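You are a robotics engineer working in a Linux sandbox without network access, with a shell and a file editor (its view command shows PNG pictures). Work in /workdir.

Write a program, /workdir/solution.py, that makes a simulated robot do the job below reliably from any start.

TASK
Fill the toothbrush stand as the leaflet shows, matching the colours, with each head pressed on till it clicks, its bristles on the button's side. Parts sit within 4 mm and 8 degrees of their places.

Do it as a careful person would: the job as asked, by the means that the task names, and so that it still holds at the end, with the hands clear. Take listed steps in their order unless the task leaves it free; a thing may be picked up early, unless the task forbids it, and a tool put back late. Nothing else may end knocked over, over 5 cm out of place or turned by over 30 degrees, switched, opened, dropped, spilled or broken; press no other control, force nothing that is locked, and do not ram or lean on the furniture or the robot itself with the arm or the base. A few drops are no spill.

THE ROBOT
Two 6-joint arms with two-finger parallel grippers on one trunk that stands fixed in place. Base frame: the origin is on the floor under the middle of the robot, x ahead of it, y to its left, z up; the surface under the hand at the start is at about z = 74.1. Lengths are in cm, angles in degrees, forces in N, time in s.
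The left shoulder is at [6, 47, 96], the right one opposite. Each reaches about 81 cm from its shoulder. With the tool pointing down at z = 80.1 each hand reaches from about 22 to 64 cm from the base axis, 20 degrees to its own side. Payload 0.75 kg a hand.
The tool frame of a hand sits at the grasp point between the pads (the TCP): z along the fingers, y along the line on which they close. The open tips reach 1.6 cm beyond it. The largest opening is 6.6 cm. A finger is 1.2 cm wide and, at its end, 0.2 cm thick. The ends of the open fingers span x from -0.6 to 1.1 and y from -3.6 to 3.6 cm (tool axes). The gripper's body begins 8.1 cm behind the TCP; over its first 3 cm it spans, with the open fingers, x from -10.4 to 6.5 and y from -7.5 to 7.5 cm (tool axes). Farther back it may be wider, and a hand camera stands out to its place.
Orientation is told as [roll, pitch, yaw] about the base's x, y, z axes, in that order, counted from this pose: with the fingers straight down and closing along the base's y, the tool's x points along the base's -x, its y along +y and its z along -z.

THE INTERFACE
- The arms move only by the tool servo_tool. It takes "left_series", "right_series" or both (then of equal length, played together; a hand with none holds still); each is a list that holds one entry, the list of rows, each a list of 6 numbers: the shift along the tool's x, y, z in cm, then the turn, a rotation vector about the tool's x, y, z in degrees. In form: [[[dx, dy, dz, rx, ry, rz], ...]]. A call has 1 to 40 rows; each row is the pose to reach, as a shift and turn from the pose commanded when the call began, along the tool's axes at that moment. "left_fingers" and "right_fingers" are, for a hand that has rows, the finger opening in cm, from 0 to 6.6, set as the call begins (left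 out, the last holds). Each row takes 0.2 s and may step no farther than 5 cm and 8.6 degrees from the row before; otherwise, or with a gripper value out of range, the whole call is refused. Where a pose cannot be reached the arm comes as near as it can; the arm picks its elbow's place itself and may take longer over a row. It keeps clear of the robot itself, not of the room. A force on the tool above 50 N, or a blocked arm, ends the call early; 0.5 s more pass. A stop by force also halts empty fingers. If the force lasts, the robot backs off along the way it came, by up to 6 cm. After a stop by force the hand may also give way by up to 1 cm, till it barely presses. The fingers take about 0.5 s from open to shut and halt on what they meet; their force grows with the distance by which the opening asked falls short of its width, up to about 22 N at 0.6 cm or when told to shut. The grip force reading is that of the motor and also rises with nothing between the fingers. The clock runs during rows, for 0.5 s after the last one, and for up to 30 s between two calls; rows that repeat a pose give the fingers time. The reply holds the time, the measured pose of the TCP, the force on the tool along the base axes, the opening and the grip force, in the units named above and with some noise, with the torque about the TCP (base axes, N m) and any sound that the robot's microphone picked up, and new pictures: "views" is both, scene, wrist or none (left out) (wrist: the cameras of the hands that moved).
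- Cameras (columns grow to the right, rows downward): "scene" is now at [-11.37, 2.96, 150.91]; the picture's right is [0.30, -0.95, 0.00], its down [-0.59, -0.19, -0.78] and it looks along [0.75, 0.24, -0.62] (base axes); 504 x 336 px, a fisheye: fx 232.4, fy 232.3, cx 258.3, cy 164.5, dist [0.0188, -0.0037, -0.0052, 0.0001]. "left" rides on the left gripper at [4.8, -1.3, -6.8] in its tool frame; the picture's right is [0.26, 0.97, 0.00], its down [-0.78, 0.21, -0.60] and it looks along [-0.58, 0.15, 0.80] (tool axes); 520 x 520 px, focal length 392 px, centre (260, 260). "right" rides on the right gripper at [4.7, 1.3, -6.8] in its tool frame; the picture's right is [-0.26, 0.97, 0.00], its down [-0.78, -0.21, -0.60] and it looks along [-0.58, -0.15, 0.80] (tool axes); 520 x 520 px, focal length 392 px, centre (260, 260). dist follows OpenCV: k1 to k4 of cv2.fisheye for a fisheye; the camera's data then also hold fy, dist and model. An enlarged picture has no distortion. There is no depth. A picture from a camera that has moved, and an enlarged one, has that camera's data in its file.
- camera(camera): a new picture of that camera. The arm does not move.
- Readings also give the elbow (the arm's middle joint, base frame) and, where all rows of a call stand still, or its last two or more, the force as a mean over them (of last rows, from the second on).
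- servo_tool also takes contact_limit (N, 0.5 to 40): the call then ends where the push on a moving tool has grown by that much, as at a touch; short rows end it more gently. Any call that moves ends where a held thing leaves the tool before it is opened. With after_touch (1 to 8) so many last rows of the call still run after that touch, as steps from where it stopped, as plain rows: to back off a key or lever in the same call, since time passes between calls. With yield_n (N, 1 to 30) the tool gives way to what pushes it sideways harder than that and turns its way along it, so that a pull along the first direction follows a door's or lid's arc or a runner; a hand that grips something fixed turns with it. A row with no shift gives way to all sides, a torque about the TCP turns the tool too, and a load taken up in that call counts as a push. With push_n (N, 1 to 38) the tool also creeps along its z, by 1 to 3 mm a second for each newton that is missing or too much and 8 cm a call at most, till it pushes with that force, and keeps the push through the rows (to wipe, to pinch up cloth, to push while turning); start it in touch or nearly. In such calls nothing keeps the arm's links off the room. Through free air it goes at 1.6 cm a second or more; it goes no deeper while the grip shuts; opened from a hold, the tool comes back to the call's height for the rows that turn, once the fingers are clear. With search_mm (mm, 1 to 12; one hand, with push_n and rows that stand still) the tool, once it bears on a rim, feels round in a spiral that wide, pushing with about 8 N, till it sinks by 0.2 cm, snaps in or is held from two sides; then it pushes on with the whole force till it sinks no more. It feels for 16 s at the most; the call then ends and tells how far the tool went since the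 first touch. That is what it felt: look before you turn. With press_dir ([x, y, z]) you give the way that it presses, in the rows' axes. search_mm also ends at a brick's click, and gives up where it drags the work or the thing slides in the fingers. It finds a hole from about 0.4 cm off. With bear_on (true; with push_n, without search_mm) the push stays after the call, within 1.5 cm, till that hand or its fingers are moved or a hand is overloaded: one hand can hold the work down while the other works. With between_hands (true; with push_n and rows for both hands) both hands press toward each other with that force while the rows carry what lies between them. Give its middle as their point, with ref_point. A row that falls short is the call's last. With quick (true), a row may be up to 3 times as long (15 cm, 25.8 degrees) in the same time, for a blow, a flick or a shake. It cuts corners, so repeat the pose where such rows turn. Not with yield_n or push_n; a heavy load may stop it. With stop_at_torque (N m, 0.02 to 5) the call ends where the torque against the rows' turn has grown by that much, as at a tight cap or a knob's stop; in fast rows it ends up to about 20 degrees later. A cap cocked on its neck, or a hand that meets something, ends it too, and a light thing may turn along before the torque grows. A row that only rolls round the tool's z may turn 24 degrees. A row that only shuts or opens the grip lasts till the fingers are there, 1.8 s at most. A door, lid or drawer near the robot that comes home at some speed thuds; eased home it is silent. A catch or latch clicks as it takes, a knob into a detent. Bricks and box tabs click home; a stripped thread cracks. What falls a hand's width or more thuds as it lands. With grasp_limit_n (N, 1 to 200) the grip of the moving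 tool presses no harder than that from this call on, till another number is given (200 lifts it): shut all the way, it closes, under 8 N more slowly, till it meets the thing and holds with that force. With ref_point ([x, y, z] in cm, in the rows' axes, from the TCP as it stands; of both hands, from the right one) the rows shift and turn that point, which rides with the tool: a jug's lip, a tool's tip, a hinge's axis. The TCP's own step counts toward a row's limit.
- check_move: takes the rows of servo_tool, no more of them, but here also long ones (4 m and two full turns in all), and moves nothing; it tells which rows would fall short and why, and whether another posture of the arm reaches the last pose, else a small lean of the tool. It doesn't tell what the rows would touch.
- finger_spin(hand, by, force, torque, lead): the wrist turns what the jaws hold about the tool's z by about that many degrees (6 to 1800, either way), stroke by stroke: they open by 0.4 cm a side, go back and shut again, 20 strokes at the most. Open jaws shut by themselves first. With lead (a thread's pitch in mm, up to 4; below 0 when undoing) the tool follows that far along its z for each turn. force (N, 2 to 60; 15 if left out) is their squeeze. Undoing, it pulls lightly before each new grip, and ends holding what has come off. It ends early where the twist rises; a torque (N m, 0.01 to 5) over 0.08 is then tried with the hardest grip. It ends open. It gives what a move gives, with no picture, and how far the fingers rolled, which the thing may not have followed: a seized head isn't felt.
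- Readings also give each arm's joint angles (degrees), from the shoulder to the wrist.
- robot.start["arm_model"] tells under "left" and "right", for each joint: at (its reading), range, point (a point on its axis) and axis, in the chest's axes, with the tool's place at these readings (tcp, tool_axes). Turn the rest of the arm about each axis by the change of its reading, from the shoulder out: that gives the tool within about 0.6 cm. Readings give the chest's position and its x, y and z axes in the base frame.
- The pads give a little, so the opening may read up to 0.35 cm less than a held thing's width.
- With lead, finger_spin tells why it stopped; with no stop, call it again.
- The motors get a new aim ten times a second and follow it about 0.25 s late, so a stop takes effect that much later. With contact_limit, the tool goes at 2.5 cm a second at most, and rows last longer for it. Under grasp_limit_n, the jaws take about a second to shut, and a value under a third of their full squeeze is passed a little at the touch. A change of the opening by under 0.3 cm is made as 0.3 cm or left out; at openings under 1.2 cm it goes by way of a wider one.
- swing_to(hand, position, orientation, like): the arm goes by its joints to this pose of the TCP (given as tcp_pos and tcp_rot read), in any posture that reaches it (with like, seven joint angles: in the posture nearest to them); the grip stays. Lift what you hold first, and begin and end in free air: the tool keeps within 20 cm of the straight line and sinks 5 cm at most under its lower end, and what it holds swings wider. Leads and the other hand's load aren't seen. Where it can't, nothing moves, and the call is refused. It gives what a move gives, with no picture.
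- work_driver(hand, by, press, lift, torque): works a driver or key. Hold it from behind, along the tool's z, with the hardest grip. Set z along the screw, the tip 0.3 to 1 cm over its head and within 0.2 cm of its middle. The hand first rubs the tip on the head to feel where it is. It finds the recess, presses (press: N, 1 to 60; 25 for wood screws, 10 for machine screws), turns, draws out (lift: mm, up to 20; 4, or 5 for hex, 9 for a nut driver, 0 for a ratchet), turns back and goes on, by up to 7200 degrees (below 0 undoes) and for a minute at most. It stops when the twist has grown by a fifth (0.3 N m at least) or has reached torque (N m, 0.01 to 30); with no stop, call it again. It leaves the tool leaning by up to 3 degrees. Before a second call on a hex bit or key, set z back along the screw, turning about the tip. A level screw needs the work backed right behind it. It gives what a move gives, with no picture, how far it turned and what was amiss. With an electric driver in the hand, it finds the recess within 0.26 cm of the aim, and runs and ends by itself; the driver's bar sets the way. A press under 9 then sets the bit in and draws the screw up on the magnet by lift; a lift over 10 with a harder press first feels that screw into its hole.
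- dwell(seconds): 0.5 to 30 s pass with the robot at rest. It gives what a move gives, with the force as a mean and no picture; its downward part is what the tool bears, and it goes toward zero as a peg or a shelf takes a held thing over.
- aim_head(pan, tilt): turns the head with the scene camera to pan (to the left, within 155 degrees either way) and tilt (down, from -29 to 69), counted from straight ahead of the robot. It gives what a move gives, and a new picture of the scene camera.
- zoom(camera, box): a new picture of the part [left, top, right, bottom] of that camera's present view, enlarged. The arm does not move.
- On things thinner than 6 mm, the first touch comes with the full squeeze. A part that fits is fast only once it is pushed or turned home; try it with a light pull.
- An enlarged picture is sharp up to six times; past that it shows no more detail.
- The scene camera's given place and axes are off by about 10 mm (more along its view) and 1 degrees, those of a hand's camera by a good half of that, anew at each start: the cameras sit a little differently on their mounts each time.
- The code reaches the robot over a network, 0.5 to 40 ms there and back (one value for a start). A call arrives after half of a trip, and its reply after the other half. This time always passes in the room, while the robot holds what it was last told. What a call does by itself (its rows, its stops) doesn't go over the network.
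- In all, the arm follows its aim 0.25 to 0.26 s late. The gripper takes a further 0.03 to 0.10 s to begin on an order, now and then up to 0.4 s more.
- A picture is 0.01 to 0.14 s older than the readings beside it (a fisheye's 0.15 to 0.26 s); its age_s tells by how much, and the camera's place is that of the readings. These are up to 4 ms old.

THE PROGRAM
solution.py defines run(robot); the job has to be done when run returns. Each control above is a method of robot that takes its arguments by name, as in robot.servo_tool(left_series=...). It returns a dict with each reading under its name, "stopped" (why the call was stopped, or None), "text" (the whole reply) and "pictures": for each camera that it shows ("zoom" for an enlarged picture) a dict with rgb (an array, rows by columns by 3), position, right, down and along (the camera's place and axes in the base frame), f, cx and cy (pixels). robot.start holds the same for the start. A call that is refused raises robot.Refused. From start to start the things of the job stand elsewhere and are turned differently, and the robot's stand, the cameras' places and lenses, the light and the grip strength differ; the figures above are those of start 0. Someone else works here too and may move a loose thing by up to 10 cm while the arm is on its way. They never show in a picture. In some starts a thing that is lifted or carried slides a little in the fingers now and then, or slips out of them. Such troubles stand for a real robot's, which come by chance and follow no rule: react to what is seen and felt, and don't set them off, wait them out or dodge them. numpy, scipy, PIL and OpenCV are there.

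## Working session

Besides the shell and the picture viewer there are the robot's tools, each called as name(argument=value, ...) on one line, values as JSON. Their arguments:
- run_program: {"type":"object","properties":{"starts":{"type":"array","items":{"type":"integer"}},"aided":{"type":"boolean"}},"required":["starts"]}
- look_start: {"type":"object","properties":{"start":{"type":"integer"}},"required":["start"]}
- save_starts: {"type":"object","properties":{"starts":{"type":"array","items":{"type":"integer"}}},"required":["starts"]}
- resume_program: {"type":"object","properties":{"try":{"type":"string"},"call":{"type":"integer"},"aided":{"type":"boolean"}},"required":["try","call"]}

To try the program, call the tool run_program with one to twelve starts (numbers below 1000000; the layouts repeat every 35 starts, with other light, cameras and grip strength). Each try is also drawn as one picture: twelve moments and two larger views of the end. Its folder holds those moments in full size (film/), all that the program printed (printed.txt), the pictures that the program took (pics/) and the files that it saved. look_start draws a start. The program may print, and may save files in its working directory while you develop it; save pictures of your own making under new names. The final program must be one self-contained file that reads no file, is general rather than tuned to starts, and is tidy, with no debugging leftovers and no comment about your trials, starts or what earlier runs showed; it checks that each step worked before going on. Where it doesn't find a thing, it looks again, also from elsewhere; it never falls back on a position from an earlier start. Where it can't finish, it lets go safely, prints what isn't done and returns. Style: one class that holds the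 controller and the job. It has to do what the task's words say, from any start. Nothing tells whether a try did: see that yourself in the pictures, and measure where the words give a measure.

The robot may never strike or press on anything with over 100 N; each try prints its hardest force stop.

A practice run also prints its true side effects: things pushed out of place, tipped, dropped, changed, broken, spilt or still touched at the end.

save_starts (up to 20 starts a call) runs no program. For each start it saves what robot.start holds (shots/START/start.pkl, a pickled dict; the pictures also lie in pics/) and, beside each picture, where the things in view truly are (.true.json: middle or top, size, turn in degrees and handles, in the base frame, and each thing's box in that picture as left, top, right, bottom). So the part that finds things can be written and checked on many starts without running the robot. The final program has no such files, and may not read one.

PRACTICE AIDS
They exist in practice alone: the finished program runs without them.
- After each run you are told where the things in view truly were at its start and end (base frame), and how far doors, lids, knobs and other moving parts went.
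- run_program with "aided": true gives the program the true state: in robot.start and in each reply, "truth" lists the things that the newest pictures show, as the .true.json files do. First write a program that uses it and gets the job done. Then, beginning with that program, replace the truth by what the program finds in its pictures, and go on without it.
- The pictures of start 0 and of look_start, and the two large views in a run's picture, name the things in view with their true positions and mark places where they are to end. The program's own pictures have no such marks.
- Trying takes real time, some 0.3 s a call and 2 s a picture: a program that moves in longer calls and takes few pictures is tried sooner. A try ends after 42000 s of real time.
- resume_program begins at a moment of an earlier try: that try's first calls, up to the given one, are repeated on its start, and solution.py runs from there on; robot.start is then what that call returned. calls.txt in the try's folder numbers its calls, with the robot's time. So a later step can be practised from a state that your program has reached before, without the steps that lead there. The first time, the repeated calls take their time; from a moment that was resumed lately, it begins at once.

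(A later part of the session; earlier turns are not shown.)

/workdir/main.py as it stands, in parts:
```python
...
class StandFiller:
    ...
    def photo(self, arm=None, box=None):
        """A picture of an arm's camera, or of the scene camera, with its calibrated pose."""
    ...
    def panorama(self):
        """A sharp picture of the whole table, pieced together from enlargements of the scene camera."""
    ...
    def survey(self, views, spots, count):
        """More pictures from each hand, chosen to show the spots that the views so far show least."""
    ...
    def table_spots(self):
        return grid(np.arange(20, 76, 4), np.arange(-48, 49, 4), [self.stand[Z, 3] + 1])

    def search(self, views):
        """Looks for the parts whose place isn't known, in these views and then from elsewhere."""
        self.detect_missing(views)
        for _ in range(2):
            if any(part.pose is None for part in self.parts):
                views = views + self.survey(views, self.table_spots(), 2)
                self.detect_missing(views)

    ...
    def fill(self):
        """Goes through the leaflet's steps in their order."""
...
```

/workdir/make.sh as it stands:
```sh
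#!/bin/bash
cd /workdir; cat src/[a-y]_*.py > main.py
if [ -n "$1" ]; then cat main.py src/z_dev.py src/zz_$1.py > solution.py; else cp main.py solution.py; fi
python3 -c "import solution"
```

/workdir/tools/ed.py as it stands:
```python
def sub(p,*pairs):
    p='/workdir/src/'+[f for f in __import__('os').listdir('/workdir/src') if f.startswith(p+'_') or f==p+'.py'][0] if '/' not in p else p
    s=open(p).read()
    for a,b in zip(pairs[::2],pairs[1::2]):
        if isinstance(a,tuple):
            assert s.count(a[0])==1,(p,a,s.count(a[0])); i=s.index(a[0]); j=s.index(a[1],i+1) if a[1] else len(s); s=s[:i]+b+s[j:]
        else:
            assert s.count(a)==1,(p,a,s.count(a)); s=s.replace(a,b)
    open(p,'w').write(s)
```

View /tmp/b.png

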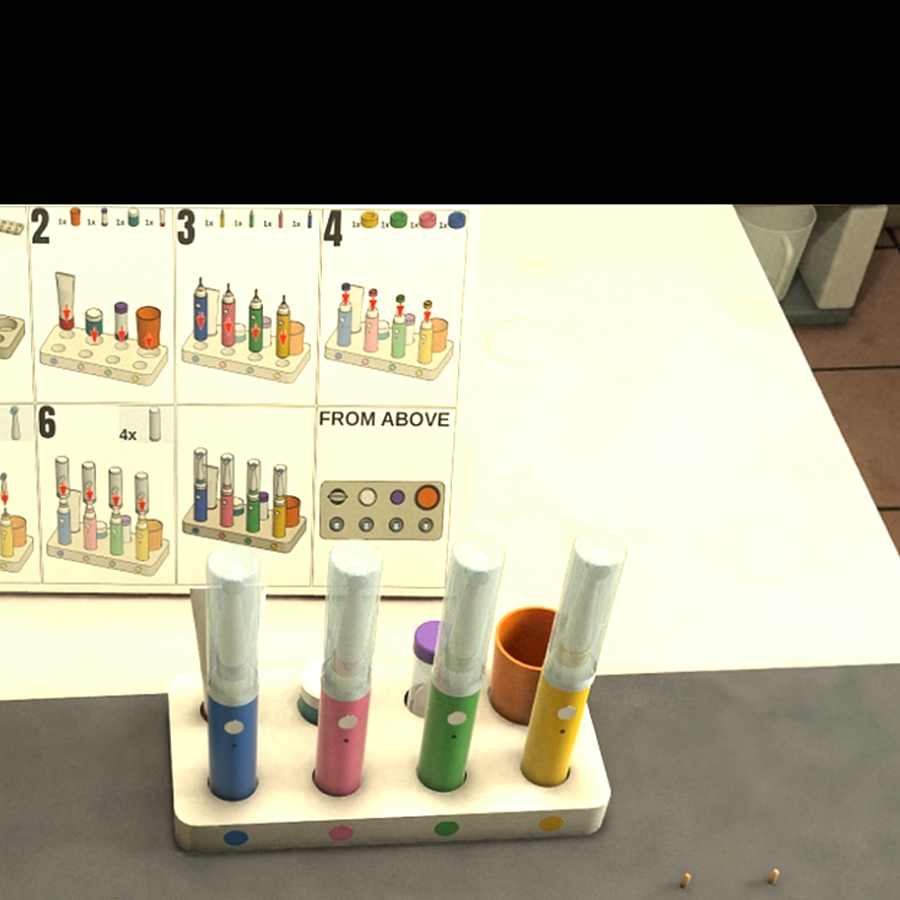

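```bash
cd /workdir; python3 - <<'E'
import sys; sys.path.insert(0,'tools')
from ed import sub
sub('i',('''    def review(self):''','''        if any(part.pose is None for part in self.parts):
            self.search(views + self.survey(views, self.table_spots(), 2))'''),
'''    def overview(self):
        return [self.panorama()] + [self.photo(arm) for arm in self.arms]

    def gone(self, part, views):
        """Whether the views show a part's place without the part."""
        fit = self.fit(part, part.pose, views, (0.1, 0.1, 0.1, 1, 1, 2))
        return fit.seen > 0.6 and fit.match < 0.19

    def review(self):
        """Checks that the loose parts are still where they were, and finds those that aren't."""
        views = self.overview()
        for part in self.parts:
            if part.pose is not None and not part.done and self.gone(part, views):
                part.pose = None
''',
'''    def let_go(self, arm):''','''    def look_over(self):
        """Checks that what was put into the stand is still there."""
        views = self.overview()
        self.faults += [f'the {p.name} is no longer to be seen in its place' for p in self.parts if self.gone(p, views)]

    def let_go(self, arm):''',
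'''            self.fill()
        except RuntimeError as trouble:
''','''            self.fill()
            self.look_over()
        except Exception as trouble:
''')
E
./make.sh full; awk 'length>120' main.py; sed -n '/def overview/,/def open_seats/p;/def look_over/,$p' main.py
```

```text
    def overview(self):
        return [self.panorama()] + [self.photo(arm) for arm in self.arms]

    def gone(self, part, views):
        """Whether the views show a part's place without the part."""
        fit = self.fit(part, part.pose, views, (0.1, 0.1, 0.1, 1, 1, 2))
        return fit.seen > 0.6 and fit.match < 0.19

    def review(self):
        """Checks that the loose parts are still where they were, and finds those that aren't."""
        views = self.overview()
        for part in self.parts:
            if part.pose is not None and not part.done and self.gone(part, views):
                part.pose = None
        if any(part.pose is None for part in self.parts):
            self.search(views + self.survey(views, self.table_spots(), 2))

    def open_seats(self, kinds):
    def look_over(self):
        """Checks that what was put into the stand is still there."""
        views = self.overview()
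        self.faults += [f'the {p.name} is no longer to be seen in its place' for p in self.parts if self.gone(p, views)]

    def let_go(self, arm):
        """Lets what a hand holds straight down till it touches, and opens the fingers."""
        height = apply(self.tool(arm) @ arm.hold, arm.load.shape.corners)[:, Z].min() - self.table_top
        path = self.joints_for(arm, shift(0, 0, -np.linspace(0, height, 40)) @ self.aim(arm))
        with suppress(RuntimeError):
            self.drive(arm, path, contact_limit=10)
        with suppress(RuntimeError):
            self.release(arm)
            self.park(arm)

    def work(self):
        """Does the job as far as it can be done, and tells how it ended."""
        try:
            self.get_ready()
            self.fill()
            self.look_over()
        except Exception as trouble:
            self.faults.append(str(trouble))
            for arm in self.arms:
                if arm.load:
                    self.let_go(arm)
        self.faults += [f'the {kind} for hole {hole + 1} is not in its place'
                        for kinds in STEPS for kind, hole in self.open_seats(kinds)]
        print(f"Not done: {'; '.join(self.faults)}." if self.faults else 'The stand is filled.')


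def run(robot):
    StandFiller(robot).work()
```

run_program(starts=[511,512,513,514,516,517,518,520,521,522,524,550])

```text
start 511: the program ran to its end; ended at 2075 s after 1280 calls; force stops 0; side effects: none; picture: runs/031_start511/film.png
truly, at the start (base frame, cm): blue toothbrush handle middle [59.5, -27.5, 82.9], turned -87.0 degrees; blue marker ring middle [43.6, -4.3, 75.8], turned -154.0 degrees; brush head cover middle [46.9, 26.0, 80.3], turned -53.0 degrees; pink toothbrush handle middle [57.7, 12.6, 82.9], turned -87.0 degrees; pink marker ring middle [42.1, -10.6, 75.8], turned 55.0 degrees; brush head cover middle [69.7, -32.7, 75.9], turned 95.0 degrees; green toothbrush handle middle [59.3, -22.1, 82.9], turned -87.0 degrees; green marker ring middle [44.4, 7.8, 75.8], turned -167.0 degrees; brush head cover middle [52.7, 22.5, 80.3], turned -79.0 degrees; yellow toothbrush handle middle [57.4, 18.1, 82.9], turned -87.0 degrees; yellow marker ring middle [42.6, 2.6, 75.8], turned -145.0 degrees; brush head cover middle [37.6, -26.2, 79.4], turned 7.0 degrees; mint toothpaste tube middle [58.9, 23.5, 81.9], turned 158.0 degrees; dental floss dispenser middle [38.1, -34.6, 76.3], turned 98.0 degrees; sand timer middle [34.5, 26.1, 75.9], turned 90.0 degrees; tooth mug middle [59.4, -41.4, 79.2], turned 53.0 degrees
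truly, at the end (base frame, cm): blue toothbrush handle middle [51.6, 4.7, 83.4], turned -86.0 degrees; blue marker ring middle [51.7, 4.8, 88.5], turned -152.0 degrees; brush head cover middle [51.7, 4.7, 91.5], turned -35.0 degrees; pink toothbrush handle middle [52.0, -1.7, 83.4], turned -88.0 degrees; pink marker ring middle [52.0, -1.6, 88.5], turned 84.0 degrees; brush head cover middle [52.6, -14.7, 91.5], turned 99.0 degrees; green toothbrush handle middle [52.3, -8.2, 83.4], turned -88.0 degrees; green marker ring middle [52.2, -8.2, 88.5], turned -178.0 degrees; brush head cover middle [52.0, -1.7, 91.5], turned 18.0 degrees; yellow toothbrush handle middle [52.6, -14.7, 83.4], turned -88.0 degrees; yellow marker ring middle [52.6, -14.7, 88.5], turned -172.0 degrees; brush head cover middle [52.3, -8.3, 91.5], turned -67.0 degrees; mint toothpaste tube middle [57.6, 5.1, 82.4], turned -89.0 degrees; dental floss dispenser middle [58.0, -1.4, 78.3], turned -7.0 degrees; sand timer middle [58.2, -7.9, 80.0], turned -81.0 degrees; tooth mug middle [58.5, -14.4, 79.7], turned 32.0 degrees
Trying again: the head does not come loose.
Trying again: the cover is turned another way.
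The stand is filled.

start 512: the program ran to its end; ended at 1817 s after 1194 calls; force stops 0; side effects: none; picture: runs/031_start512/film.png
truly, at the start (base frame, cm): blue toothbrush handle middle [54.0, -24.3, 82.8], turned -96.0 degrees; blue marker ring middle [40.0, -13.5, 75.4], turned 45.0 degrees; brush head cover middle [43.8, 32.9, 80.1], turned 135.0 degrees; pink toothbrush handle middle [58.2, 15.2, 82.8], turned -96.0 degrees; pink marker ring middle [51.2, 14.8, 75.4], turned -105.0 degrees; brush head cover middle [50.4, -38.2, 80.1], turned 31.0 degrees; green toothbrush handle middle [54.5, -18.9, 82.8], turned -96.0 degrees; green marker ring middle [38.7, 9.3, 75.0], turned -95.0 degrees; brush head cover middle [71.4, 26.6, 79.2], turned 75.0 degrees; yellow toothbrush handle middle [58.8, 20.5, 82.8], turned -96.0 degrees; yellow marker ring middle [43.8, 3.6, 75.4], turned 169.0 degrees; brush head cover middle [63.0, -8.1, 79.2], turned -19.0 degrees; mint toothpaste tube middle [56.1, 26.9, 81.8], turned 36.0 degrees; dental floss dispenser middle [67.3, -31.0, 76.6], turned 139.0 degrees; sand timer middle [76.4, 24.4, 78.3], turned -14.0 degrees; tooth mug middle [31.9, -28.1, 78.0], turned -1.0 degrees
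truly, at the end (base frame, cm): blue toothbrush handle middle [51.0, 9.0, 83.3], turned -96.0 degrees; blue marker ring middle [51.0, 9.1, 88.7], turned 95.0 degrees; brush head cover middle [51.0, 9.0, 91.8], turned 141.0 degrees; pink toothbrush handle middle [50.3, 2.2, 83.3], turned -96.0 degrees; pink marker ring middle [50.2, 2.1, 88.7], turned -27.0 degrees; brush head cover middle [49.5, -4.6, 91.8], turned 78.0 degrees; green toothbrush handle middle [49.5, -4.6, 83.3], turned -97.0 degrees; green marker ring middle [49.6, -4.6, 88.7], turned -45.0 degrees; brush head cover middle [50.2, 2.2, 91.8], turned 90.0 degrees; yellow toothbrush handle middle [48.8, -11.2, 83.3], turned -97.0 degrees; yellow marker ring middle [48.8, -11.2, 88.7], turned -153.0 degrees; brush head cover middle [48.8, -11.2, 91.8], turned -38.0 degrees; mint toothpaste tube middle [57.2, 8.4, 82.3], turned 84.0 degrees; dental floss dispenser middle [56.5, 1.6, 78.0], turned 148.0 degrees; sand timer middle [55.6, -5.1, 79.7], turned -35.0 degrees; tooth mug middle [55.1, -11.9, 79.5], turned -55.0 degrees
The stand is filled.

start 513: the program ran to its end; ended at 2030 s after 1322 calls; force stops 0; side effects: none; picture: runs/031_start513/film.png
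truly, at the start (base frame, cm): blue toothbrush handle middle [56.1, -32.1, 81.7], turned -89.0 degrees; blue marker ring middle [46.2, 8.3, 74.5], turned -62.0 degrees; brush head cover middle [33.5, -1.2, 78.1], turned -164.0 degrees; pink toothbrush handle middle [55.3, 8.0, 81.7], turned -89.0 degrees; pink marker ring middle [51.9, -27.1, 74.5], turned -137.0 degrees; brush head cover middle [40.1, -43.0, 79.0], turned 12.0 degrees; green toothbrush handle middle [56.0, -26.6, 81.7], turned -89.0 degrees; green marker ring middle [41.7, -11.0, 74.5], turned -152.0 degrees; brush head cover middle [32.3, -4.2, 74.6], turned 81.0 degrees; yellow toothbrush handle middle [55.2, 13.5, 81.7], turned -89.0 degrees; yellow marker ring middle [38.5, -18.1, 74.5], turned 97.0 degrees; brush head cover middle [39.2, -35.6, 79.0], turned -99.0 degrees; mint toothpaste tube middle [38.9, 24.2, 80.6], turned 77.0 degrees; dental floss dispenser middle [65.5, -37.9, 75.0], turned 97.0 degrees; sand timer middle [64.2, 18.7, 77.3], turned -68.0 degrees; tooth mug middle [47.5, -40.5, 77.9], turned -44.0 degrees
truly, at the end (base frame, cm): blue toothbrush handle middle [49.0, 0.6, 82.2], turned -91.0 degrees; blue marker ring middle [49.0, 0.6, 87.4], turned 17.0 degrees; brush head cover middle [49.0, 0.6, 90.5], turned -140.0 degrees; pink toothbrush handle middle [49.1, -6.0, 82.2], turned -90.0 degrees; pink marker ring middle [49.1, -6.0, 87.4], turned -158.0 degrees; brush head cover middle [49.3, -12.6, 90.5], turned 68.0 degrees; green toothbrush handle middle [49.2, -12.7, 82.2], turned -89.0 degrees; green marker ring middle [49.2, -12.6, 87.4], turned -134.0 degrees; brush head cover middle [49.3, -19.3, 90.5], turned -20.0 degrees; yellow toothbrush handle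 middle [49.3, -19.3, 82.2], turned -89.0 degrees; yellow marker ring middle [49.3, -19.3, 87.4], turned 101.0 degrees; brush head cover middle [49.0, -6.0, 90.5], turned -69.0 degrees; mint toothpaste tube middle [54.9, 0.6, 81.2], turned 91.0 degrees; dental floss dispenser middle [55.1, -6.0, 77.0], turned 120.0 degrees; tooth mug middle [55.4, -19.2, 78.4], turned -88.0 degrees; new brush head middle [49.0, -6.0, 91.5], turned -93.0 degrees
Trying again: the tube has slid in the fingers.
The stand is filled.

start 514: the program ran to its end; ended at 1780 s after 1177 calls; force stops 0; side effects: none; picture: runs/031_start514/film.png
truly, at the start (base frame, cm): blue toothbrush handle middle [46.0, -30.1, 82.5], turned -100.0 degrees; blue marker ring middle [43.3, 9.0, 75.4], turned 99.0 degrees; brush head cover middle [59.1, 5.9, 79.0], turned -47.0 degrees; pink toothbrush handle middle [52.7, 8.5, 82.5], turned -100.0 degrees; pink marker ring middle [36.4, -11.9, 75.4], turned -99.0 degrees; brush head cover middle [53.4, -33.2, 79.0], turned 78.0 degrees; green toothbrush handle middle [46.9, -24.8, 82.5], turned -100.0 degrees; green marker ring middle [47.8, 10.7, 75.4], turned 161.0 degrees; brush head cover middle [31.4, 19.3, 79.0], turned 119.0 degrees; yellow toothbrush handle middle [53.6, 13.8, 82.5], turned -100.0 degrees; yellow marker ring middle [37.6, 2.5, 75.4], turned 32.0 degrees; brush head cover middle [36.0, -31.6, 79.9], turned 78.0 degrees; mint toothpaste tube middle [54.9, 18.7, 81.5], turned 141.0 degrees; dental floss dispenser middle [24.1, -30.3, 76.6], turned -121.0 degrees; sand timer middle [72.4, 21.6, 78.2], turned 75.0 degrees; tooth mug middle [41.3, -42.4, 78.8], turned -5.0 degrees
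truly, at the end (base frame, cm): blue toothbrush handle middle [45.2, 2.6, 83.0], turned -97.0 degrees; blue marker ring middle [45.3, 2.6, 88.2], turned -178.0 degrees; brush head cover middle [41.9, -16.6, 91.2], turned -74.0 degrees; pink toothbrush handle middle [44.0, -3.7, 83.0], turned -100.0 degrees; pink marker ring middle [44.0, -3.8, 88.2], turned -94.0 degrees; brush head cover middle [42.9, -10.1, 91.2], turned 129.0 degrees; green toothbrush handle middle [42.9, -10.2, 83.0], turned -99.0 degrees; green marker ring middle [42.9, -10.2, 88.2], turned -145.0 degrees; brush head cover middle [45.2, 2.5, 91.2], turned 158.0 degrees; yellow toothbrush handle middle [41.8, -16.6, 83.0], turned -100.0 degrees; yellow marker ring middle [41.9, -16.6, 88.2], turned 36.0 degrees; brush head cover middle [44.0, -3.7, 91.2], turned 112.0 degrees; mint toothpaste tube middle [51.1, 1.5, 82.0], turned -100.0 degrees; dental floss dispenser middle [50.0, -4.7, 77.9], turned 174.0 degrees; sand timer middle [48.7, -11.3, 79.6], turned 52.0 degrees; tooth mug middle [47.7, -17.8, 79.3], turned -82.0 degrees
The stand is filled.

start 516: the program ran to its end; ended at 1916 s after 1234 calls; force stops 0; side effects: none; picture: runs/031_start516/film.png
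truly, at the start (base frame, cm): blue toothbrush handle middle [45.3, -34.0, 82.2], turned -98.0 degrees; blue marker ring middle [31.3, -15.1, 75.2], turned 151.0 degrees; brush head cover middle [53.7, 24.8, 78.7], turned -156.0 degrees; pink toothbrush handle middle [50.5, 3.2, 82.2], turned -98.0 degrees; pink marker ring middle [39.2, -31.1, 75.2], turned -97.0 degrees; brush head cover middle [51.1, -46.6, 78.7], turned 129.0 degrees; green toothbrush handle middle [46.0, -29.0, 82.2], turned -98.0 degrees; green marker ring middle [33.6, -9.7, 75.2], turned 78.0 degrees; brush head cover middle [42.0, 13.4, 79.6], turned 49.0 degrees; yellow toothbrush handle middle [51.2, 8.2, 82.2], turned -98.0 degrees; yellow marker ring middle [41.4, 5.0, 75.2], turned 132.0 degrees; brush head cover middle [27.1, -5.3, 78.7], turned 146.0 degrees; mint toothpaste tube middle [30.4, 11.1, 80.3], turned -62.0 degrees; dental floss dispenser middle [57.7, -39.9, 76.3], turned -45.0 degrees; sand timer middle [51.4, 19.2, 78.8], turned -157.0 degrees; tooth mug middle [32.9, -48.2, 78.1], turned 113.0 degrees
truly, at the end (base frame, cm): blue toothbrush handle middle [43.3, -2.4, 82.7], turned -98.0 degrees; blue marker ring middle [43.3, -2.3, 87.8], turned 161.0 degrees; brush head cover middle [43.3, -2.4, 90.8], turned 164.0 degrees; pink toothbrush handle middle [42.4, -8.8, 82.7], turned -98.0 degrees; pink marker ring middle [42.4, -8.7, 87.8], turned -90.0 degrees; brush head cover middle [42.4, -8.7, 90.8], turned -154.0 degrees; green toothbrush handle middle [41.4, -15.1, 82.7], turned -97.0 degrees; green marker ring middle [41.4, -15.1, 87.8], turned -21.0 degrees; brush head cover middle [40.6, -21.5, 90.8], turned 9.0 degrees; yellow toothbrush handle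 middle [40.6, -21.5, 82.7], turned -96.0 degrees; yellow marker ring middle [40.7, -21.5, 87.8], turned 167.0 degrees; brush head cover middle [41.4, -15.1, 90.8], turned 155.0 degrees; mint toothpaste tube middle [49.2, -3.2, 81.7], turned -97.0 degrees; dental floss dispenser middle [48.3, -9.5, 77.7], turned -18.0 degrees; sand timer middle [47.3, -15.9, 79.3], turned 131.0 degrees; tooth mug middle [46.5, -22.3, 79.0], turned 104.0 degrees
Trying again: the tube does not sit right.
The stand is filled.

start 517: the program ran to its end; ended at 1749 s after 1137 calls; force stops 0; side effects: none; picture: runs/031_start517/film.png
truly, at the start (base frame, cm): blue toothbrush handle middle [54.0, -33.3, 82.6], turned -87.0 degrees; blue marker ring middle [44.0, -31.6, 75.7], turned 26.0 degrees; brush head cover middle [29.5, -7.7, 75.7], turned 90.0 degrees; pink toothbrush handle middle [52.2, 6.6, 82.6], turned -87.0 degrees; pink marker ring middle [36.5, -21.8, 75.7], turned 2.0 degrees; brush head cover middle [70.7, -37.4, 79.1], turned 178.0 degrees; green toothbrush handle middle [53.8, -27.8, 82.6], turned -87.0 degrees; green marker ring middle [41.6, 6.1, 75.7], turned 9.0 degrees; brush head cover middle [57.8, 10.1, 79.1], turned 26.0 degrees; yellow toothbrush handle middle [51.9, 12.0, 82.6], turned -87.0 degrees; yellow marker ring middle [40.7, -17.1, 75.7], turned -28.0 degrees; brush head cover middle [50.1, -47.3, 80.0], turned 47.0 degrees; mint toothpaste tube middle [49.0, 18.4, 81.6], turned -143.0 degrees; dental floss dispenser middle [49.0, -39.8, 77.6], turned -141.0 degrees; sand timer middle [32.4, -16.8, 78.3], turned -60.0 degrees; tooth mug middle [32.9, -38.7, 78.1], turned 126.0 degrees
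truly, at the end (base frame, cm): blue toothbrush handle middle [46.3, -1.4, 83.1], turned -87.0 degrees; brush head cover middle [47.1, -20.3, 91.0], turned -29.0 degrees; pink toothbrush handle middle [46.5, -7.7, 83.1], turned -88.0 degrees; pink marker ring middle [46.6, -7.7, 88.1], turned 18.0 degrees; brush head cover middle [46.5, -7.7, 91.0], turned 171.0 degrees; green toothbrush handle middle [46.9, -14.0, 83.1], turned -87.0 degrees; green marker ring middle [47.0, -14.0, 88.1], turned 87.0 degrees; brush head cover middle [46.3, -1.4, 91.0], turned 14.0 degrees; yellow toothbrush handle middle [47.2, -20.3, 83.1], turned -88.0 degrees; yellow marker ring middle [47.1, -20.3, 88.1], turned 8.0 degrees; brush head cover middle [46.9, -14.0, 91.0], turned 131.0 degrees; mint toothpaste tube middle [52.1, -1.2, 82.1], turned -86.0 degrees; dental floss dispenser middle [52.4, -7.5, 78.1], turned -109.0 degrees; sand timer middle [52.7, -13.8, 79.7], turned -67.0 degrees; tooth mug middle [53.0, -20.1, 79.5], turned 50.0 degrees; new brush head middle [46.4, -7.8, 92.0], turned -88.0 degrees
The stand is filled.

start 518: the program ran to its end; ended at 2007 s after 1310 calls; force stops 0; side effects: none; picture: runs/031_start518/film.png
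truly, at the start (base frame, cm): blue toothbrush handle middle [57.8, -25.5, 82.7], turned -81.0 degrees; blue marker ring middle [38.0, -5.7, 75.8], turned -109.0 degrees; brush head cover middle [34.6, 28.3, 80.1], turned -109.0 degrees; pink toothbrush handle middle [52.0, 12.8, 82.7], turned -81.0 degrees; pink marker ring middle [42.4, -19.1, 75.8], turned 178.0 degrees; brush head cover middle [35.7, -24.5, 79.2], turned -128.0 degrees; green toothbrush handle middle [57.0, -20.3, 82.7], turned -81.0 degrees; green marker ring middle [36.8, 6.9, 75.8], turned -35.0 degrees; brush head cover middle [28.8, 13.1, 75.8], turned -80.0 degrees; yellow toothbrush handle middle [51.2, 18.0, 82.7], turned -81.0 degrees; yellow marker ring middle [50.0, -25.0, 75.8], turned 29.0 degrees; brush head cover middle [31.8, -8.7, 79.2], turned -56.0 degrees; mint toothpaste tube middle [41.8, 28.0, 81.7], turned -139.0 degrees; dental floss dispenser middle [42.2, -35.0, 77.7], turned 28.0 degrees; sand timer middle [48.9, 22.6, 79.3], turned 132.0 degrees; tooth mug middle [58.3, -39.1, 79.1], turned 17.0 degrees
truly, at the end (base frame, cm): blue toothbrush handle middle [46.8, 4.9, 83.2], turned -82.0 degrees; blue marker ring middle [46.9, 5.0, 88.3], turned -73.0 degrees; brush head cover middle [46.8, 4.9, 91.3], turned -153.0 degrees; pink toothbrush handle middle [47.9, -1.4, 83.2], turned -82.0 degrees; pink marker ring middle [47.9, -1.4, 88.3], turned -82.0 degrees; brush head cover middle [48.0, -1.4, 91.3], turned 118.0 degrees; green toothbrush handle middle [48.8, -7.8, 83.2], turned -82.0 degrees; green marker ring middle [48.8, -7.8, 88.3], turned -56.0 degrees; brush head cover middle [49.8, -14.1, 91.3], turned -156.0 degrees; yellow toothbrush handle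 middle [49.8, -14.2, 83.2], turned -83.0 degrees; yellow marker ring middle [49.9, -14.2, 88.3], turned -26.0 degrees; brush head cover middle [48.9, -7.8, 91.3], turned -76.0 degrees; mint toothpaste tube middle [52.7, 5.8, 82.2], turned -82.0 degrees; dental floss dispenser middle [53.8, -0.5, 78.2], turned 5.0 degrees; sand timer middle [54.8, -7.0, 79.8], turned -158.0 degrees; tooth mug middle [55.7, -13.2, 79.6], turned -16.0 degrees
The stand is filled.

start 520: the program ran to its end; ended at 1794 s after 1202 calls; force stops 0; side effects: none; picture: runs/031_start520/film.png
truly, at the start (base frame, cm): blue toothbrush handle middle [52.5, -27.9, 81.7], turned -85.0 degrees; blue marker ring middle [32.2, -8.5, 74.4], turned -92.0 degrees; brush head cover middle [57.0, -0.2, 78.3], turned -77.0 degrees; pink toothbrush handle middle [49.4, 11.2, 81.7], turned -85.0 degrees; pink marker ring middle [42.6, -24.1, 74.9], turned -158.0 degrees; brush head cover middle [59.7, -30.5, 78.3], turned 38.0 degrees; green toothbrush handle middle [52.1, -22.6, 81.7], turned -85.0 degrees; green marker ring middle [33.2, 2.9, 74.9], turned 40.0 degrees; brush head cover middle [69.1, 19.2, 78.3], turned 121.0 degrees; yellow toothbrush handle middle [49.0, 16.5, 81.7], turned -85.0 degrees; yellow marker ring middle [47.2, -25.2, 74.9], turned 172.0 degrees; brush head cover middle [37.9, -42.2, 79.2], turned -46.0 degrees; mint toothpaste tube middle [41.7, 25.2, 80.7], turned -123.0 degrees; dental floss dispenser middle [30.2, -15.5, 76.0], turned -15.0 degrees; sand timer middle [34.2, 20.5, 78.4], turned -175.0 degrees; tooth mug middle [54.9, -40.2, 78.2], turned 67.0 degrees
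truly, at the end (base frame, cm): blue toothbrush handle middle [43.7, 3.1, 82.2], turned -86.0 degrees; blue marker ring middle [43.7, 3.1, 87.1], turned -10.0 degrees; brush head cover middle [45.3, -15.6, 90.0], turned -139.0 degrees; pink toothbrush handle middle [44.2, -3.0, 82.2], turned -86.0 degrees; pink marker ring middle [44.2, -3.0, 87.1], turned 117.0 degrees; brush head cover middle [44.3, -3.1, 90.0], turned 21.0 degrees; green toothbrush handle middle [44.7, -9.3, 82.2], turned -85.0 degrees; green marker ring middle [44.7, -9.3, 87.1], turned 32.0 degrees; brush head cover middle [43.8, 3.0, 90.0], turned 87.0 degrees; yellow toothbrush handle middle [45.2, -15.5, 82.2], turned -87.0 degrees; yellow marker ring middle [45.2, -15.5, 87.1], turned 145.0 degrees; brush head cover middle [44.7, -9.4, 90.0], turned 30.0 degrees; mint toothpaste tube middle [49.5, 3.6, 81.2], turned -85.0 degrees; dental floss dispenser middle [50.0, -2.6, 77.3], turned -11.0 degrees; sand timer middle [50.3, -9.0, 78.9], turned 105.0 degrees; tooth mug middle [51.0, -15.1, 78.7], turned 55.0 degrees
Trying again: the blue ring is not to be made out in the fingers.
The stand is filled.

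start 521: the program ran to its end; ended at 1928 s after 1259 calls; force stops 0; side effects: none; picture: runs/031_start521/film.png
truly, at the start (base frame, cm): blue toothbrush handle middle [56.2, -24.7, 82.2], turned -80.0 degrees; brush head cover middle [56.5, 14.1, 78.7], turned -142.0 degrees; pink toothbrush handle middle [49.4, 14.5, 82.2], turned -80.0 degrees; pink marker ring middle [33.2, -2.9, 74.8], turned 101.0 degrees; brush head cover middle [30.3, -10.7, 75.3], turned 104.0 degrees; green toothbrush handle middle [55.3, -19.4, 82.2], turned -80.0 degrees; green marker ring middle [40.6, -9.4, 75.2], turned -66.0 degrees; brush head cover middle [29.2, 28.1, 79.6], turned -137.0 degrees; yellow toothbrush handle middle [48.4, 19.8, 82.2], turned -80.0 degrees; yellow marker ring middle [36.8, 6.1, 75.2], turned -149.0 degrees; brush head cover middle [34.4, -24.1, 78.7], turned -128.0 degrees; mint toothpaste tube middle [60.9, 31.6, 75.2], turned 91.0 degrees; dental floss dispenser middle [32.3, -16.4, 75.7], turned -85.0 degrees; sand timer middle [26.5, 20.3, 77.9], turned -19.0 degrees; tooth mug middle [47.9, -26.5, 78.5], turned -106.0 degrees; new brush head middle [35.1, 12.0, 78.2], turned -80.0 degrees
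truly, at the end (base frame, cm): blue toothbrush handle middle [44.3, 5.9, 82.7], turned -81.0 degrees; blue marker ring middle [44.3, 5.9, 87.7], turned 61.0 degrees; brush head cover middle [46.6, -6.8, 90.7], turned -145.0 degrees; pink toothbrush handle middle [45.4, -0.4, 82.7], turned -80.0 degrees; pink marker ring middle [45.4, -0.5, 87.7], turned 169.0 degrees; brush head cover middle [47.6, -13.0, 90.7], turned 60.0 degrees; green toothbrush handle middle [46.5, -6.7, 82.7], turned -80.0 degrees; green marker ring middle [46.5, -6.7, 87.7], turned -40.0 degrees; brush head cover middle [44.3, 5.9, 90.7], turned -113.0 degrees; yellow toothbrush handle middle [47.5, -13.0, 82.7], turned -80.0 degrees; yellow marker ring middle [47.6, -13.0, 87.7], turned -155.0 degrees; brush head cover middle [45.4, -0.5, 90.7], turned -113.0 degrees; mint toothpaste tube middle [50.0, 6.9, 81.7], turned 99.0 degrees; dental floss dispenser middle [51.2, 0.6, 77.7], turned 113.0 degrees; sand timer middle [52.3, -5.6, 79.3], turned -56.0 degrees; tooth mug middle [53.4, -12.0, 79.0], turned -173.0 degrees
The stand is filled.

start 522: the program ran to its end; ended at 2083 s after 1346 calls; force stops 0; side effects: none; picture: runs/031_start522/film.png
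truly, at the start (base frame, cm): blue toothbrush handle middle [57.1, -40.2, 82.4], turned -84.0 degrees; blue marker ring middle [34.7, -2.3, 74.7], turned -84.0 degrees; brush head cover middle [51.4, 13.3, 79.7], turned -108.0 degrees; pink toothbrush handle middle [53.4, -2.3, 82.4], turned -84.0 degrees; brush head cover middle [69.3, -50.2, 75.3], turned -84.0 degrees; green toothbrush handle middle [56.6, -35.1, 82.4], turned -84.0 degrees; green marker ring middle [39.2, -25.0, 75.2], turned 23.0 degrees; brush head cover middle [38.6, 6.8, 79.7], turned 163.0 degrees; yellow toothbrush handle middle [52.8, 2.8, 82.4], turned -84.0 degrees; yellow marker ring middle [42.4, -16.1, 75.2], turned 68.0 degrees; brush head cover middle [61.7, -15.7, 78.9], turned 18.0 degrees; mint toothpaste tube middle [40.1, 14.8, 81.4], turned 167.0 degrees; dental floss dispenser middle [37.7, -44.0, 76.4], turned -130.0 degrees; sand timer middle [59.9, 0.7, 78.0], turned -60.0 degrees; tooth mug middle [36.4, -32.5, 77.8], turned 84.0 degrees; new brush head middle [39.6, -3.7, 78.2], turned -84.0 degrees
truly, at the end (base frame, cm): blue toothbrush handle middle [47.7, -9.4, 82.9], turned -84.0 degrees; blue marker ring middle [47.7, -9.4, 88.2], turned 136.0 degrees; brush head cover middle [47.8, -9.4, 91.2], turned 179.0 degrees; pink toothbrush handle middle [48.4, -16.0, 82.9], turned -85.0 degrees; pink marker ring middle [48.4, -16.0, 88.2], turned -35.0 degrees; brush head cover middle [49.6, -29.2, 91.2], turned 23.0 degrees; green toothbrush handle middle [49.0, -22.6, 82.9], turned -83.0 degrees; green marker ring middle [49.1, -22.6, 88.2], turned 1.0 degrees; brush head cover middle [49.0, -22.5, 91.2], turned 127.0 degrees; yellow toothbrush handle middle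 [49.6, -29.3, 82.9], turned -85.0 degrees; yellow marker ring middle [49.7, -29.3, 88.2], turned 89.0 degrees; brush head cover middle [48.3, -16.0, 91.2], turned -2.0 degrees; mint toothpaste tube middle [53.8, -8.8, 81.9], turned 94.0 degrees; dental floss dispenser middle [54.4, -15.5, 77.7], turned -94.0 degrees; sand timer middle [55.0, -21.9, 79.4], turned -174.0 degrees; tooth mug middle [55.6, -28.7, 79.1], turned 18.0 degrees
The stand is filled.

start 524: the program ran to its end; ended at 2014 s after 1334 calls; force stops 0; side effects: none; picture: runs/031_start524/film.png
truly, at the start (base frame, cm): blue toothbrush handle middle [52.3, -12.8, 83.2], turned -81.0 degrees; brush head cover middle [25.1, 19.8, 79.8], turned -130.0 degrees; pink toothbrush handle middle [46.2, 25.7, 83.2], turned -81.0 degrees; pink marker ring middle [45.0, -8.8, 76.2], turned -121.0 degrees; brush head cover middle [60.7, -10.8, 79.8], turned -121.0 degrees; green toothbrush handle middle [51.5, -7.6, 83.2], turned -81.0 degrees; brush head cover middle [35.6, 43.3, 80.6], turned 107.0 degrees; yellow toothbrush handle middle [45.3, 31.0, 83.2], turned -81.0 degrees; yellow marker ring middle [37.3, -4.5, 76.2], turned 92.0 degrees; brush head cover middle [25.8, 6.6, 76.3], turned -87.0 degrees; mint toothpaste tube middle [55.0, 46.1, 76.2], turned -87.0 degrees; dental floss dispenser middle [33.3, -22.1, 77.3], turned -61.0 degrees; sand timer middle [30.5, 36.6, 79.8], turned 127.0 degrees; tooth mug middle [57.9, -26.1, 79.5], turned -26.0 degrees; new brush head middle [37.5, -9.8, 79.2], turned -81.0 degrees; new brush head middle [38.4, -15.1, 79.2], turned -81.0 degrees
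truly, at the end (base frame, cm): blue toothbrush handle middle [40.9, 17.6, 83.7], turned -80.0 degrees; blue marker ring middle [40.9, 17.6, 88.9], turned 105.0 degrees; brush head cover middle [42.0, 11.1, 91.9], turned -145.0 degrees; pink toothbrush handle middle [42.0, 11.2, 83.7], turned -81.0 degrees; pink marker ring middle [41.9, 11.2, 88.9], turned 158.0 degrees; brush head cover middle [43.0, 4.9, 91.9], turned -103.0 degrees; green toothbrush handle middle [43.0, 4.9, 83.7], turned -81.0 degrees; green marker ring middle [43.1, 5.0, 88.9], turned -104.0 degrees; brush head cover middle [41.0, 17.6, 91.9], turned 75.0 degrees; yellow toothbrush handle middle [43.9, -1.6, 83.7], turned -81.0 degrees; yellow marker ring middle [43.9, -1.5, 88.9], turned 60.0 degrees; brush head cover middle [44.0, -1.6, 91.9], turned -147.0 degrees; mint toothpaste tube middle [46.9, 18.7, 82.7], turned -79.0 degrees; dental floss dispenser middle [47.8, 12.2, 78.6], turned -40.0 degrees; sand timer middle [48.8, 5.8, 80.3], turned 92.0 degrees; tooth mug middle [49.9, -0.6, 80.0], turned -24.0 degrees
Trying again: the tube is turned another way.
Trying again: the tube is turned another way.
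Trying again: the tube is turned another way.
Trying again: the tube is turned another way.
Trying again: the tube is turned another way.
Trying again: the tube is turned another way.
Trying again: the blue handle has slid in the fingers.
The stand is filled.

start 550: the program ran to its end; ended at 2011 s after 1281 calls; force stops 0; side effects: none; picture: runs/031_start550/film.png
truly, at the start (base frame, cm): blue toothbrush handle middle [45.9, -46.1, 82.0], turned -104.0 degrees; blue marker ring middle [39.9, -8.7, 75.4], turned 88.0 degrees; brush head cover middle [32.1, -5.4, 78.6], turned 107.0 degrees; pink toothbrush handle middle [55.1, -8.2, 82.0], turned -104.0 degrees; pink marker ring middle [37.7, -41.9, 75.4], turned 110.0 degrees; brush head cover middle [28.4, -30.5, 78.6], turned -138.0 degrees; green toothbrush handle middle [47.1, -40.9, 82.0], turned -104.0 degrees; green marker ring middle [40.6, -14.9, 75.4], turned 101.0 degrees; brush head cover middle [36.4, 3.1, 78.6], turned -179.0 degrees; yellow toothbrush handle middle [56.3, -3.1, 82.0], turned -104.0 degrees; brush head cover middle [29.8, -17.1, 78.6], turned 168.0 degrees; mint toothpaste tube middle [50.0, 10.2, 81.0], turned 78.0 degrees; dental floss dispenser middle [24.6, -43.8, 76.3], turned -42.0 degrees; sand timer middle [67.0, 6.5, 75.4], turned -103.0 degrees; tooth mug middle [53.7, -51.0, 77.6], turned -54.0 degrees; new brush head middle [41.7, -5.0, 78.2], turned -104.0 degrees
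truly, at the end (base frame, cm): blue toothbrush handle middle [47.3, -14.1, 82.5], turned -104.0 degrees; blue marker ring middle [47.3, -14.1, 87.3], turned 26.0 degrees; brush head cover middle [44.4, -26.0, 90.1], turned 106.0 degrees; pink toothbrush handle middle [45.9, -20.1, 82.5], turned -102.0 degrees; pink marker ring middle [45.8, -20.1, 87.3], turned 37.0 degrees; brush head cover middle [43.1, -32.0, 90.1], turned -135.0 degrees; green toothbrush handle middle [44.4, -26.0, 82.5], turned -103.0 degrees; green marker ring middle [44.4, -26.0, 87.3], turned 146.0 degrees; brush head cover middle [45.9, -20.0, 90.1], turned -170.0 degrees; yellow toothbrush handle middle [43.1, -32.0, 82.5], turned -104.0 degrees; yellow marker ring middle [43.1, -31.9, 87.3], turned -90.0 degrees; brush head cover middle [47.3, -14.1, 90.1], turned -177.0 degrees; mint toothpaste tube middle [52.7, -15.6, 81.5], turned 77.0 degrees; dental floss dispenser middle [51.3, -21.5, 77.7], turned 17.0 degrees; sand timer middle [49.9, -27.3, 79.2], turned -49.0 degrees; tooth mug middle [48.4, -33.3, 79.0], turned -124.0 degrees
The stand is filled.
```

```bash
cd /workdir; awk '/CARRY tube/{f=1} f{print} /SITS tube/{f=0}' runs/031_start524/dev.txt | grep -v "creep\|lift\|hover\|lower\|TROUBLE" | cut -c1-130 | head -40; echo; grep -B14 -A1 "come loose" runs/031_start511/dev.txt | cut -c1-130; grep -B3 -A1 "cover is turned" runs/031_start511/dev.txt | cut -c1-130
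```

```text
#255 444s CARRY tube left cost 11.7 grip h3.9 tilt 90 from [48.89 45.85 76.76] tilt 95.4 yaw 117
#259 455s   measure tube 3 d [-0.04  0.07  0.03 -0.07  0.01  1.03] e0.62 c1.00 s2.1
#259 455s   FRONT tube [  0.04  -0.01   0.01  -0.12  -0.03 179.5 ]
#274 470s CARRY tube left cost 11.2 grip h3.6 tilt 93 from [48.92 45.91 76.78] tilt 95.3 yaw -65
#278 482s   measure tube 3 d [ 0.05 -0.02  0.   -0.   -0.12  0.49] e0.62 c0.99 s2.1
#278 482s   FRONT tube [ -0.04   0.01   0.01   0.13   0.04 179.37]
#293 496s CARRY tube left cost 11.1 grip h3.5 tilt 96 from [48.94 45.92 76.78] tilt 95.4 yaw 116
#297 507s   measure tube 3 d [-0.06  0.01 -0.03 -0.03  0.09  0.61] e0.63 c1.00 s2.0
#297 507s   FRONT tube [  0.04  -0.02   0.01  -0.08  -0.05 179.56]
#312 521s CARRY tube left cost 9.7 grip h3.4 tilt 99 from [48.92 45.9  76.8 ] tilt 95.4 yaw -64
#316 533s   measure tube 3 d [ 0.02 -0.01  0.    0.03 -0.08  0.37] e0.64 c0.99 s2.1
#316 533s   FRONT tube [ -0.04   0.01   0.01   0.15   0.05 179.23]
#331 547s CARRY tube left cost 11.5 grip h3.7 tilt 87 from [48.94 45.91 76.78] tilt 95.4 yaw 116
#335 559s   measure tube 3 d [-0.01  0.01 -0.   -0.07 -0.06  0.74] e0.60 c0.98 s2.1
#335 559s   FRONT tube [  0.03  -0.01   0.01  -0.11  -0.03 179.64]
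#350 573s CARRY tube left cost 11.3 grip h3.6 tilt 90 from [48.94 45.92 76.75] tilt 95.3 yaw -65
#354 584s   measure tube 3 d [ 0.06 -0.01 -0.02  0.01 -0.15  0.48] e0.61 c1.00 s2.1
#354 584s   FRONT tube [ -0.04   0.01   0.01   0.13   0.04 179.62]
#369 598s CARRY tube left cost 10.9 grip h3.3 tilt 100 from [48.93 45.91 76.78] tilt 95.3 yaw 115
#373 610s   measure tube 3 d [-0.05  0.02  0.    0.    0.15  0.35] e0.64 c1.00 s2.1
#377 614s   measure tube 3 d [ 0.04 -0.    0.01 -0.06 -0.04 -0.31] e0.63 c0.98 s2.0
#379 620s   width 2.62 10 8.5
#384 624s   measure tube 3 d [ 0.02 -0.07 -0.04 -0.76  0.21 -0.67] e0.58 c0.97 s1.9
#384 624s  put None [55.84 39.94 76.78] tilt 95.3 yaw -71
#388 630s   measure tube 3 d [-0.06 -0.04 -0.02 -0.84  0.06  0.29] e0.72 c0.98 s1.9
#396 642s   measure tube 3 d [  0.05   0.32  -0.02   1.46   0.15 -10.95] e0.77 c0.97 s2.3
#410 656s CARRY tube left cost 3.5 grip h4.4 tilt 55 from [55.52 39.89 76.72] tilt 95.3 yaw -20
#414 670s   measure tube 3 d [ 0.04  0.06 -0.18 -0.04  0.15  0.02] e0.70 c0.99 s2.5
#418 674s   measure tube 3 d [ 0.13  0.03  0.06  0.   -0.01  0.3 ] e0.70 c1.00 s2.2
#420 680s   width 2.54 10 9.1
#425 684s   measure tube 3 d [ 0.12  0.08  0.04  0.81 -0.37 -2.41] e0.63 c1.00 s2.0
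#425 684s  put 4 [47.25 18.81 76.3 ] tilt 0.0 yaw 9
#430 699s   measure tube 3 d [-0.37 -0.03  0.04  1.1   1.39 -1.45] e0.57 c0.93 s1.2
#437 715s   measure tube 3 d [ 0.03  0.13  0.06  2.11 -0.48  2.22] e0.41 c0.95 s1.2
#446 728s   measure tube 3 d [ 0.22  0.13 -0.03  0.28 -0.22  1.64] e0.49 c0.94 s1.6
#446 728s  SITS tube True [ 0.22  0.13 -0.03  0.28 -0.22  1.64]

#766 1247s CARRY head right cost 0.6 grip h3.0 tilt 45 from [43.97 12.25 75.3 ] tilt 0.2 yaw 3
#771 1264s   measure head 3 d [ 0.02 -0.04  0.02  0.04  0.14  0.1 ] e0.61 c0.99 s2.7
#772 1268s     creep [0.04 0.11 0.05 0.16 0.2  0.15] [-2.3, -5.1, 2.6]
#775 1268s   measure head 3 d [-0.01 -0.05 -0.01 -0.01  0.03 -0.04] e0.58 c0.96 s2.2
#776 1270s     creep [ 0.09  0.11 -0.07  0.09  0.15  0.03] [-2.5, -5.5, 1.3]
#777 1273s   width 1.26 200 33.1
#778 1275s     lift [-0.22 -0.2   0.14] [13.7, 24.8, -13.1]
#779 1277s     lift [-0.03  0.07  0.16] [-6.8, -10.2, 5.2]
#780 1279s     lift [-0.21 -0.18  0.68] [9.0, 14.1, -10.5]
#781 1281s     lift [-0.02  0.08  0.11] [-3.2, -5.9, 2.7]
#782 1283s     lift [-0.22 -0.18  0.21] [13.7, 23.1, -12.4]
#783 1285s     lift [-0.02  0.03  0.24] [-8.8, -14.1, 8.4]
#784 1287s     lift [-0.23 -0.2   0.24] [12.9, 21.6, -12.1]
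#785 1289s     lift [-0.01  0.04  0.29] [-6.5, -11.0, 7.9]
#787 1295s TROUBLE RuntimeError: the head does not come loose
#803 1313s CARRY head right cost 0.7 grip h3.0 tilt 48 from [43.96 12.2  75.6 ] tilt 0.0 yaw 3
#1195 1965s     creep [ 0.03  0.01  0.   -0.18  0.18  0.18] [-5.0, -1.0, 1.3]
#1198 1965s   measure cover 3 d [ 0.02  0.03  0.08  0.22 -0.01  0.41] e0.46 c0.74 s1.2
#1198 1965s   ends cover True 0.01
#1198 1965s TROUBLE RuntimeError: the cover is turned another way
#1214 1982s CARRY cover right cost 5.3 grip h1.7 tilt 108 from [ 64.97 -32.82  76.01] tilt 90.5 yaw -115
```

```bash
cd /workdir; awk '/CARRY tube/{f=1} f{print} /SITS tube/{f=0}' runs/031_start516/dev.txt | grep -v "creep\|lift\|hover\|TROUBLE" | cut -c1-130 | head -18; echo;  grep -B9 -A9 "TROUBLE" runs/031_start520/dev.txt | cut -c1-130
```

```text
#172 349s CARRY tube right cost 1.7 grip h4.8 tilt 30 from [31.16 11.14 73.82] tilt 0.2 yaw 28
#177 366s   measure tube 3 d [-0.02 -0.03 -0.01  0.01 -0.34  0.04] e0.58 c0.96 s1.9
#181 373s   measure tube 3 d [ 0.05  0.02 -0.09  0.66 -0.14  0.03] e0.61 c0.95 s1.4
#183 379s   width 2.79 10 8.4
#188 383s   measure tube 3 d [-0.01 -0.17 -0.06 -2.41  0.27  0.3 ] e0.65 c0.92 s1.4
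#188 383s  put 4 [49.77 -3.32 75.25] tilt 0.0 yaw -8
#192 390s   measure tube 3 d [ 0.01 -0.19 -0.04 -2.77  0.08 -8.45] e0.57 c0.94 s1.0
#198 402s   measure tube 3 d [-0.04 -0.18 -0.03 -2.46 -0.12 -8.03] e0.56 c0.92 s1.0
#208 431s   measure tube 3 d [ 0.04 -0.13  0.06 -1.92 -0.31 -4.37] e0.54 c0.94 s1.0
#213 451s     lower [ 0.01 -0.    1.85] [-0.3  0.2  0.1] [0.7, -0.5, 0.0]
#214 452s     lower [-0.04 -0.04  0.74] [-0.3  0.3  0.3] [0.8, 1.6, 0.2]
#215 454s     lower [ 0.   -0.02 -0.05] [-0.1  0.3 -0.3] [-1.7, -2.1, 0.9]
#220 461s   measure tube 3 d [-0.03 -0.07 -0.07  0.1  -0.07 10.92] e0.56 c0.97 s1.5
#220 461s  SITS tube False [-0.03 -0.07 -0.07  0.1  -0.07 10.92]
#235 475s CARRY tube right cost 1.5 grip h4.8 tilt 40 from [49.73 -3.39 75.18] tilt 0.1 yaw 3
#239 488s   measure tube 3 d [-0.    0.04  0.04 -0.06  0.03  0.27] e0.56 c0.93 s2.3
#243 494s   measure tube 3 d [ 0.   -0.01 -0.06 -0.03 -0.01 -0.18] e0.58 c0.96 s1.9
#245 501s   width 2.57 10 7.8

#624 966s CARRY blue ring right cost 8.4 grip h0.5 tilt 112 from [32.17 -8.57 74.34] tilt 91.1 yaw 139
#628 978s   measure blue ring 3 d [-0.02  0.02 -0.01 -0.16 -1.1  -0.02] e0.52 c0.80 s2.0
#629 981s     creep [ 0.02 -0.04 -0.01  0.04 -0.06  0.06] [-0.5, -2.5, 0.9]
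#632 981s   measure blue ring 3 d [ 0.03  0.   -0.    0.04 -0.11 -0.38] e0.44 c0.58 s1.5
#633 983s     creep [ 0.02  0.01  0.03 -0.2  -0.01  0.22] [-1.8, -3.4, 2.0]
#634 985s   width 1.60 12 10.5
#635 988s     lift [-0.04 -0.1   1.96] [1.9, 3.5, -3.2]
#636 989s     lift [-0.14 -0.2   2.74] [0.4, 1.0, -2.5]
#639 989s   measure blue ring 3 NONE [-0.17  0.   -0.    0.05 13.65 -0.02] e0.19 c0.42 s1.2
#639 989s TROUBLE RuntimeError: the blue ring is not to be made out in the fingers
#641 997s  put None [ 48.4  -28.86  75.26] tilt 90.0 yaw 49
#645 1004s   measure blue ring 3 d [ 0.01 -0.   -0.04 -0.1  -0.16  0.  ] e0.65 c0.82 s1.1
#646 1007s     hover [ 0.02 -0.02  0.83] [ 0.2 -0.1 -0.1] [0.3, 0.4, 1.7]
#647 1011s     hover [-0.2  -0.02  0.35] [0.  0.1 0.2] [-1.0, -0.5, 1.8]
#648 1012s     lower [ 0.16 -0.06  0.23] [ 0.4 -0.2 -0.1] [-3.0, -0.3, 2.2]
#649 1013s     lower [ 0.17 -0.06  0.06] [ 0.2 -0.5 -0.1] [-0.1, -1.3, 5.6]
#654 1017s   measure blue ring 3 d [-0.05 -0.17  0.08 -0.4  -0.44 -0.  ] e0.69 c1.00 s2.0
#667 1024s CARRY blue ring right cost 2.3 grip h1.5 tilt 78 from [ 48.58 -28.91  75.31] tilt 89.6 yaw 49
#671 1034s   measure blue ring 3 d [0.01 0.   0.04 0.05 0.58 0.07] e0.65 c0.99 s2.1
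```

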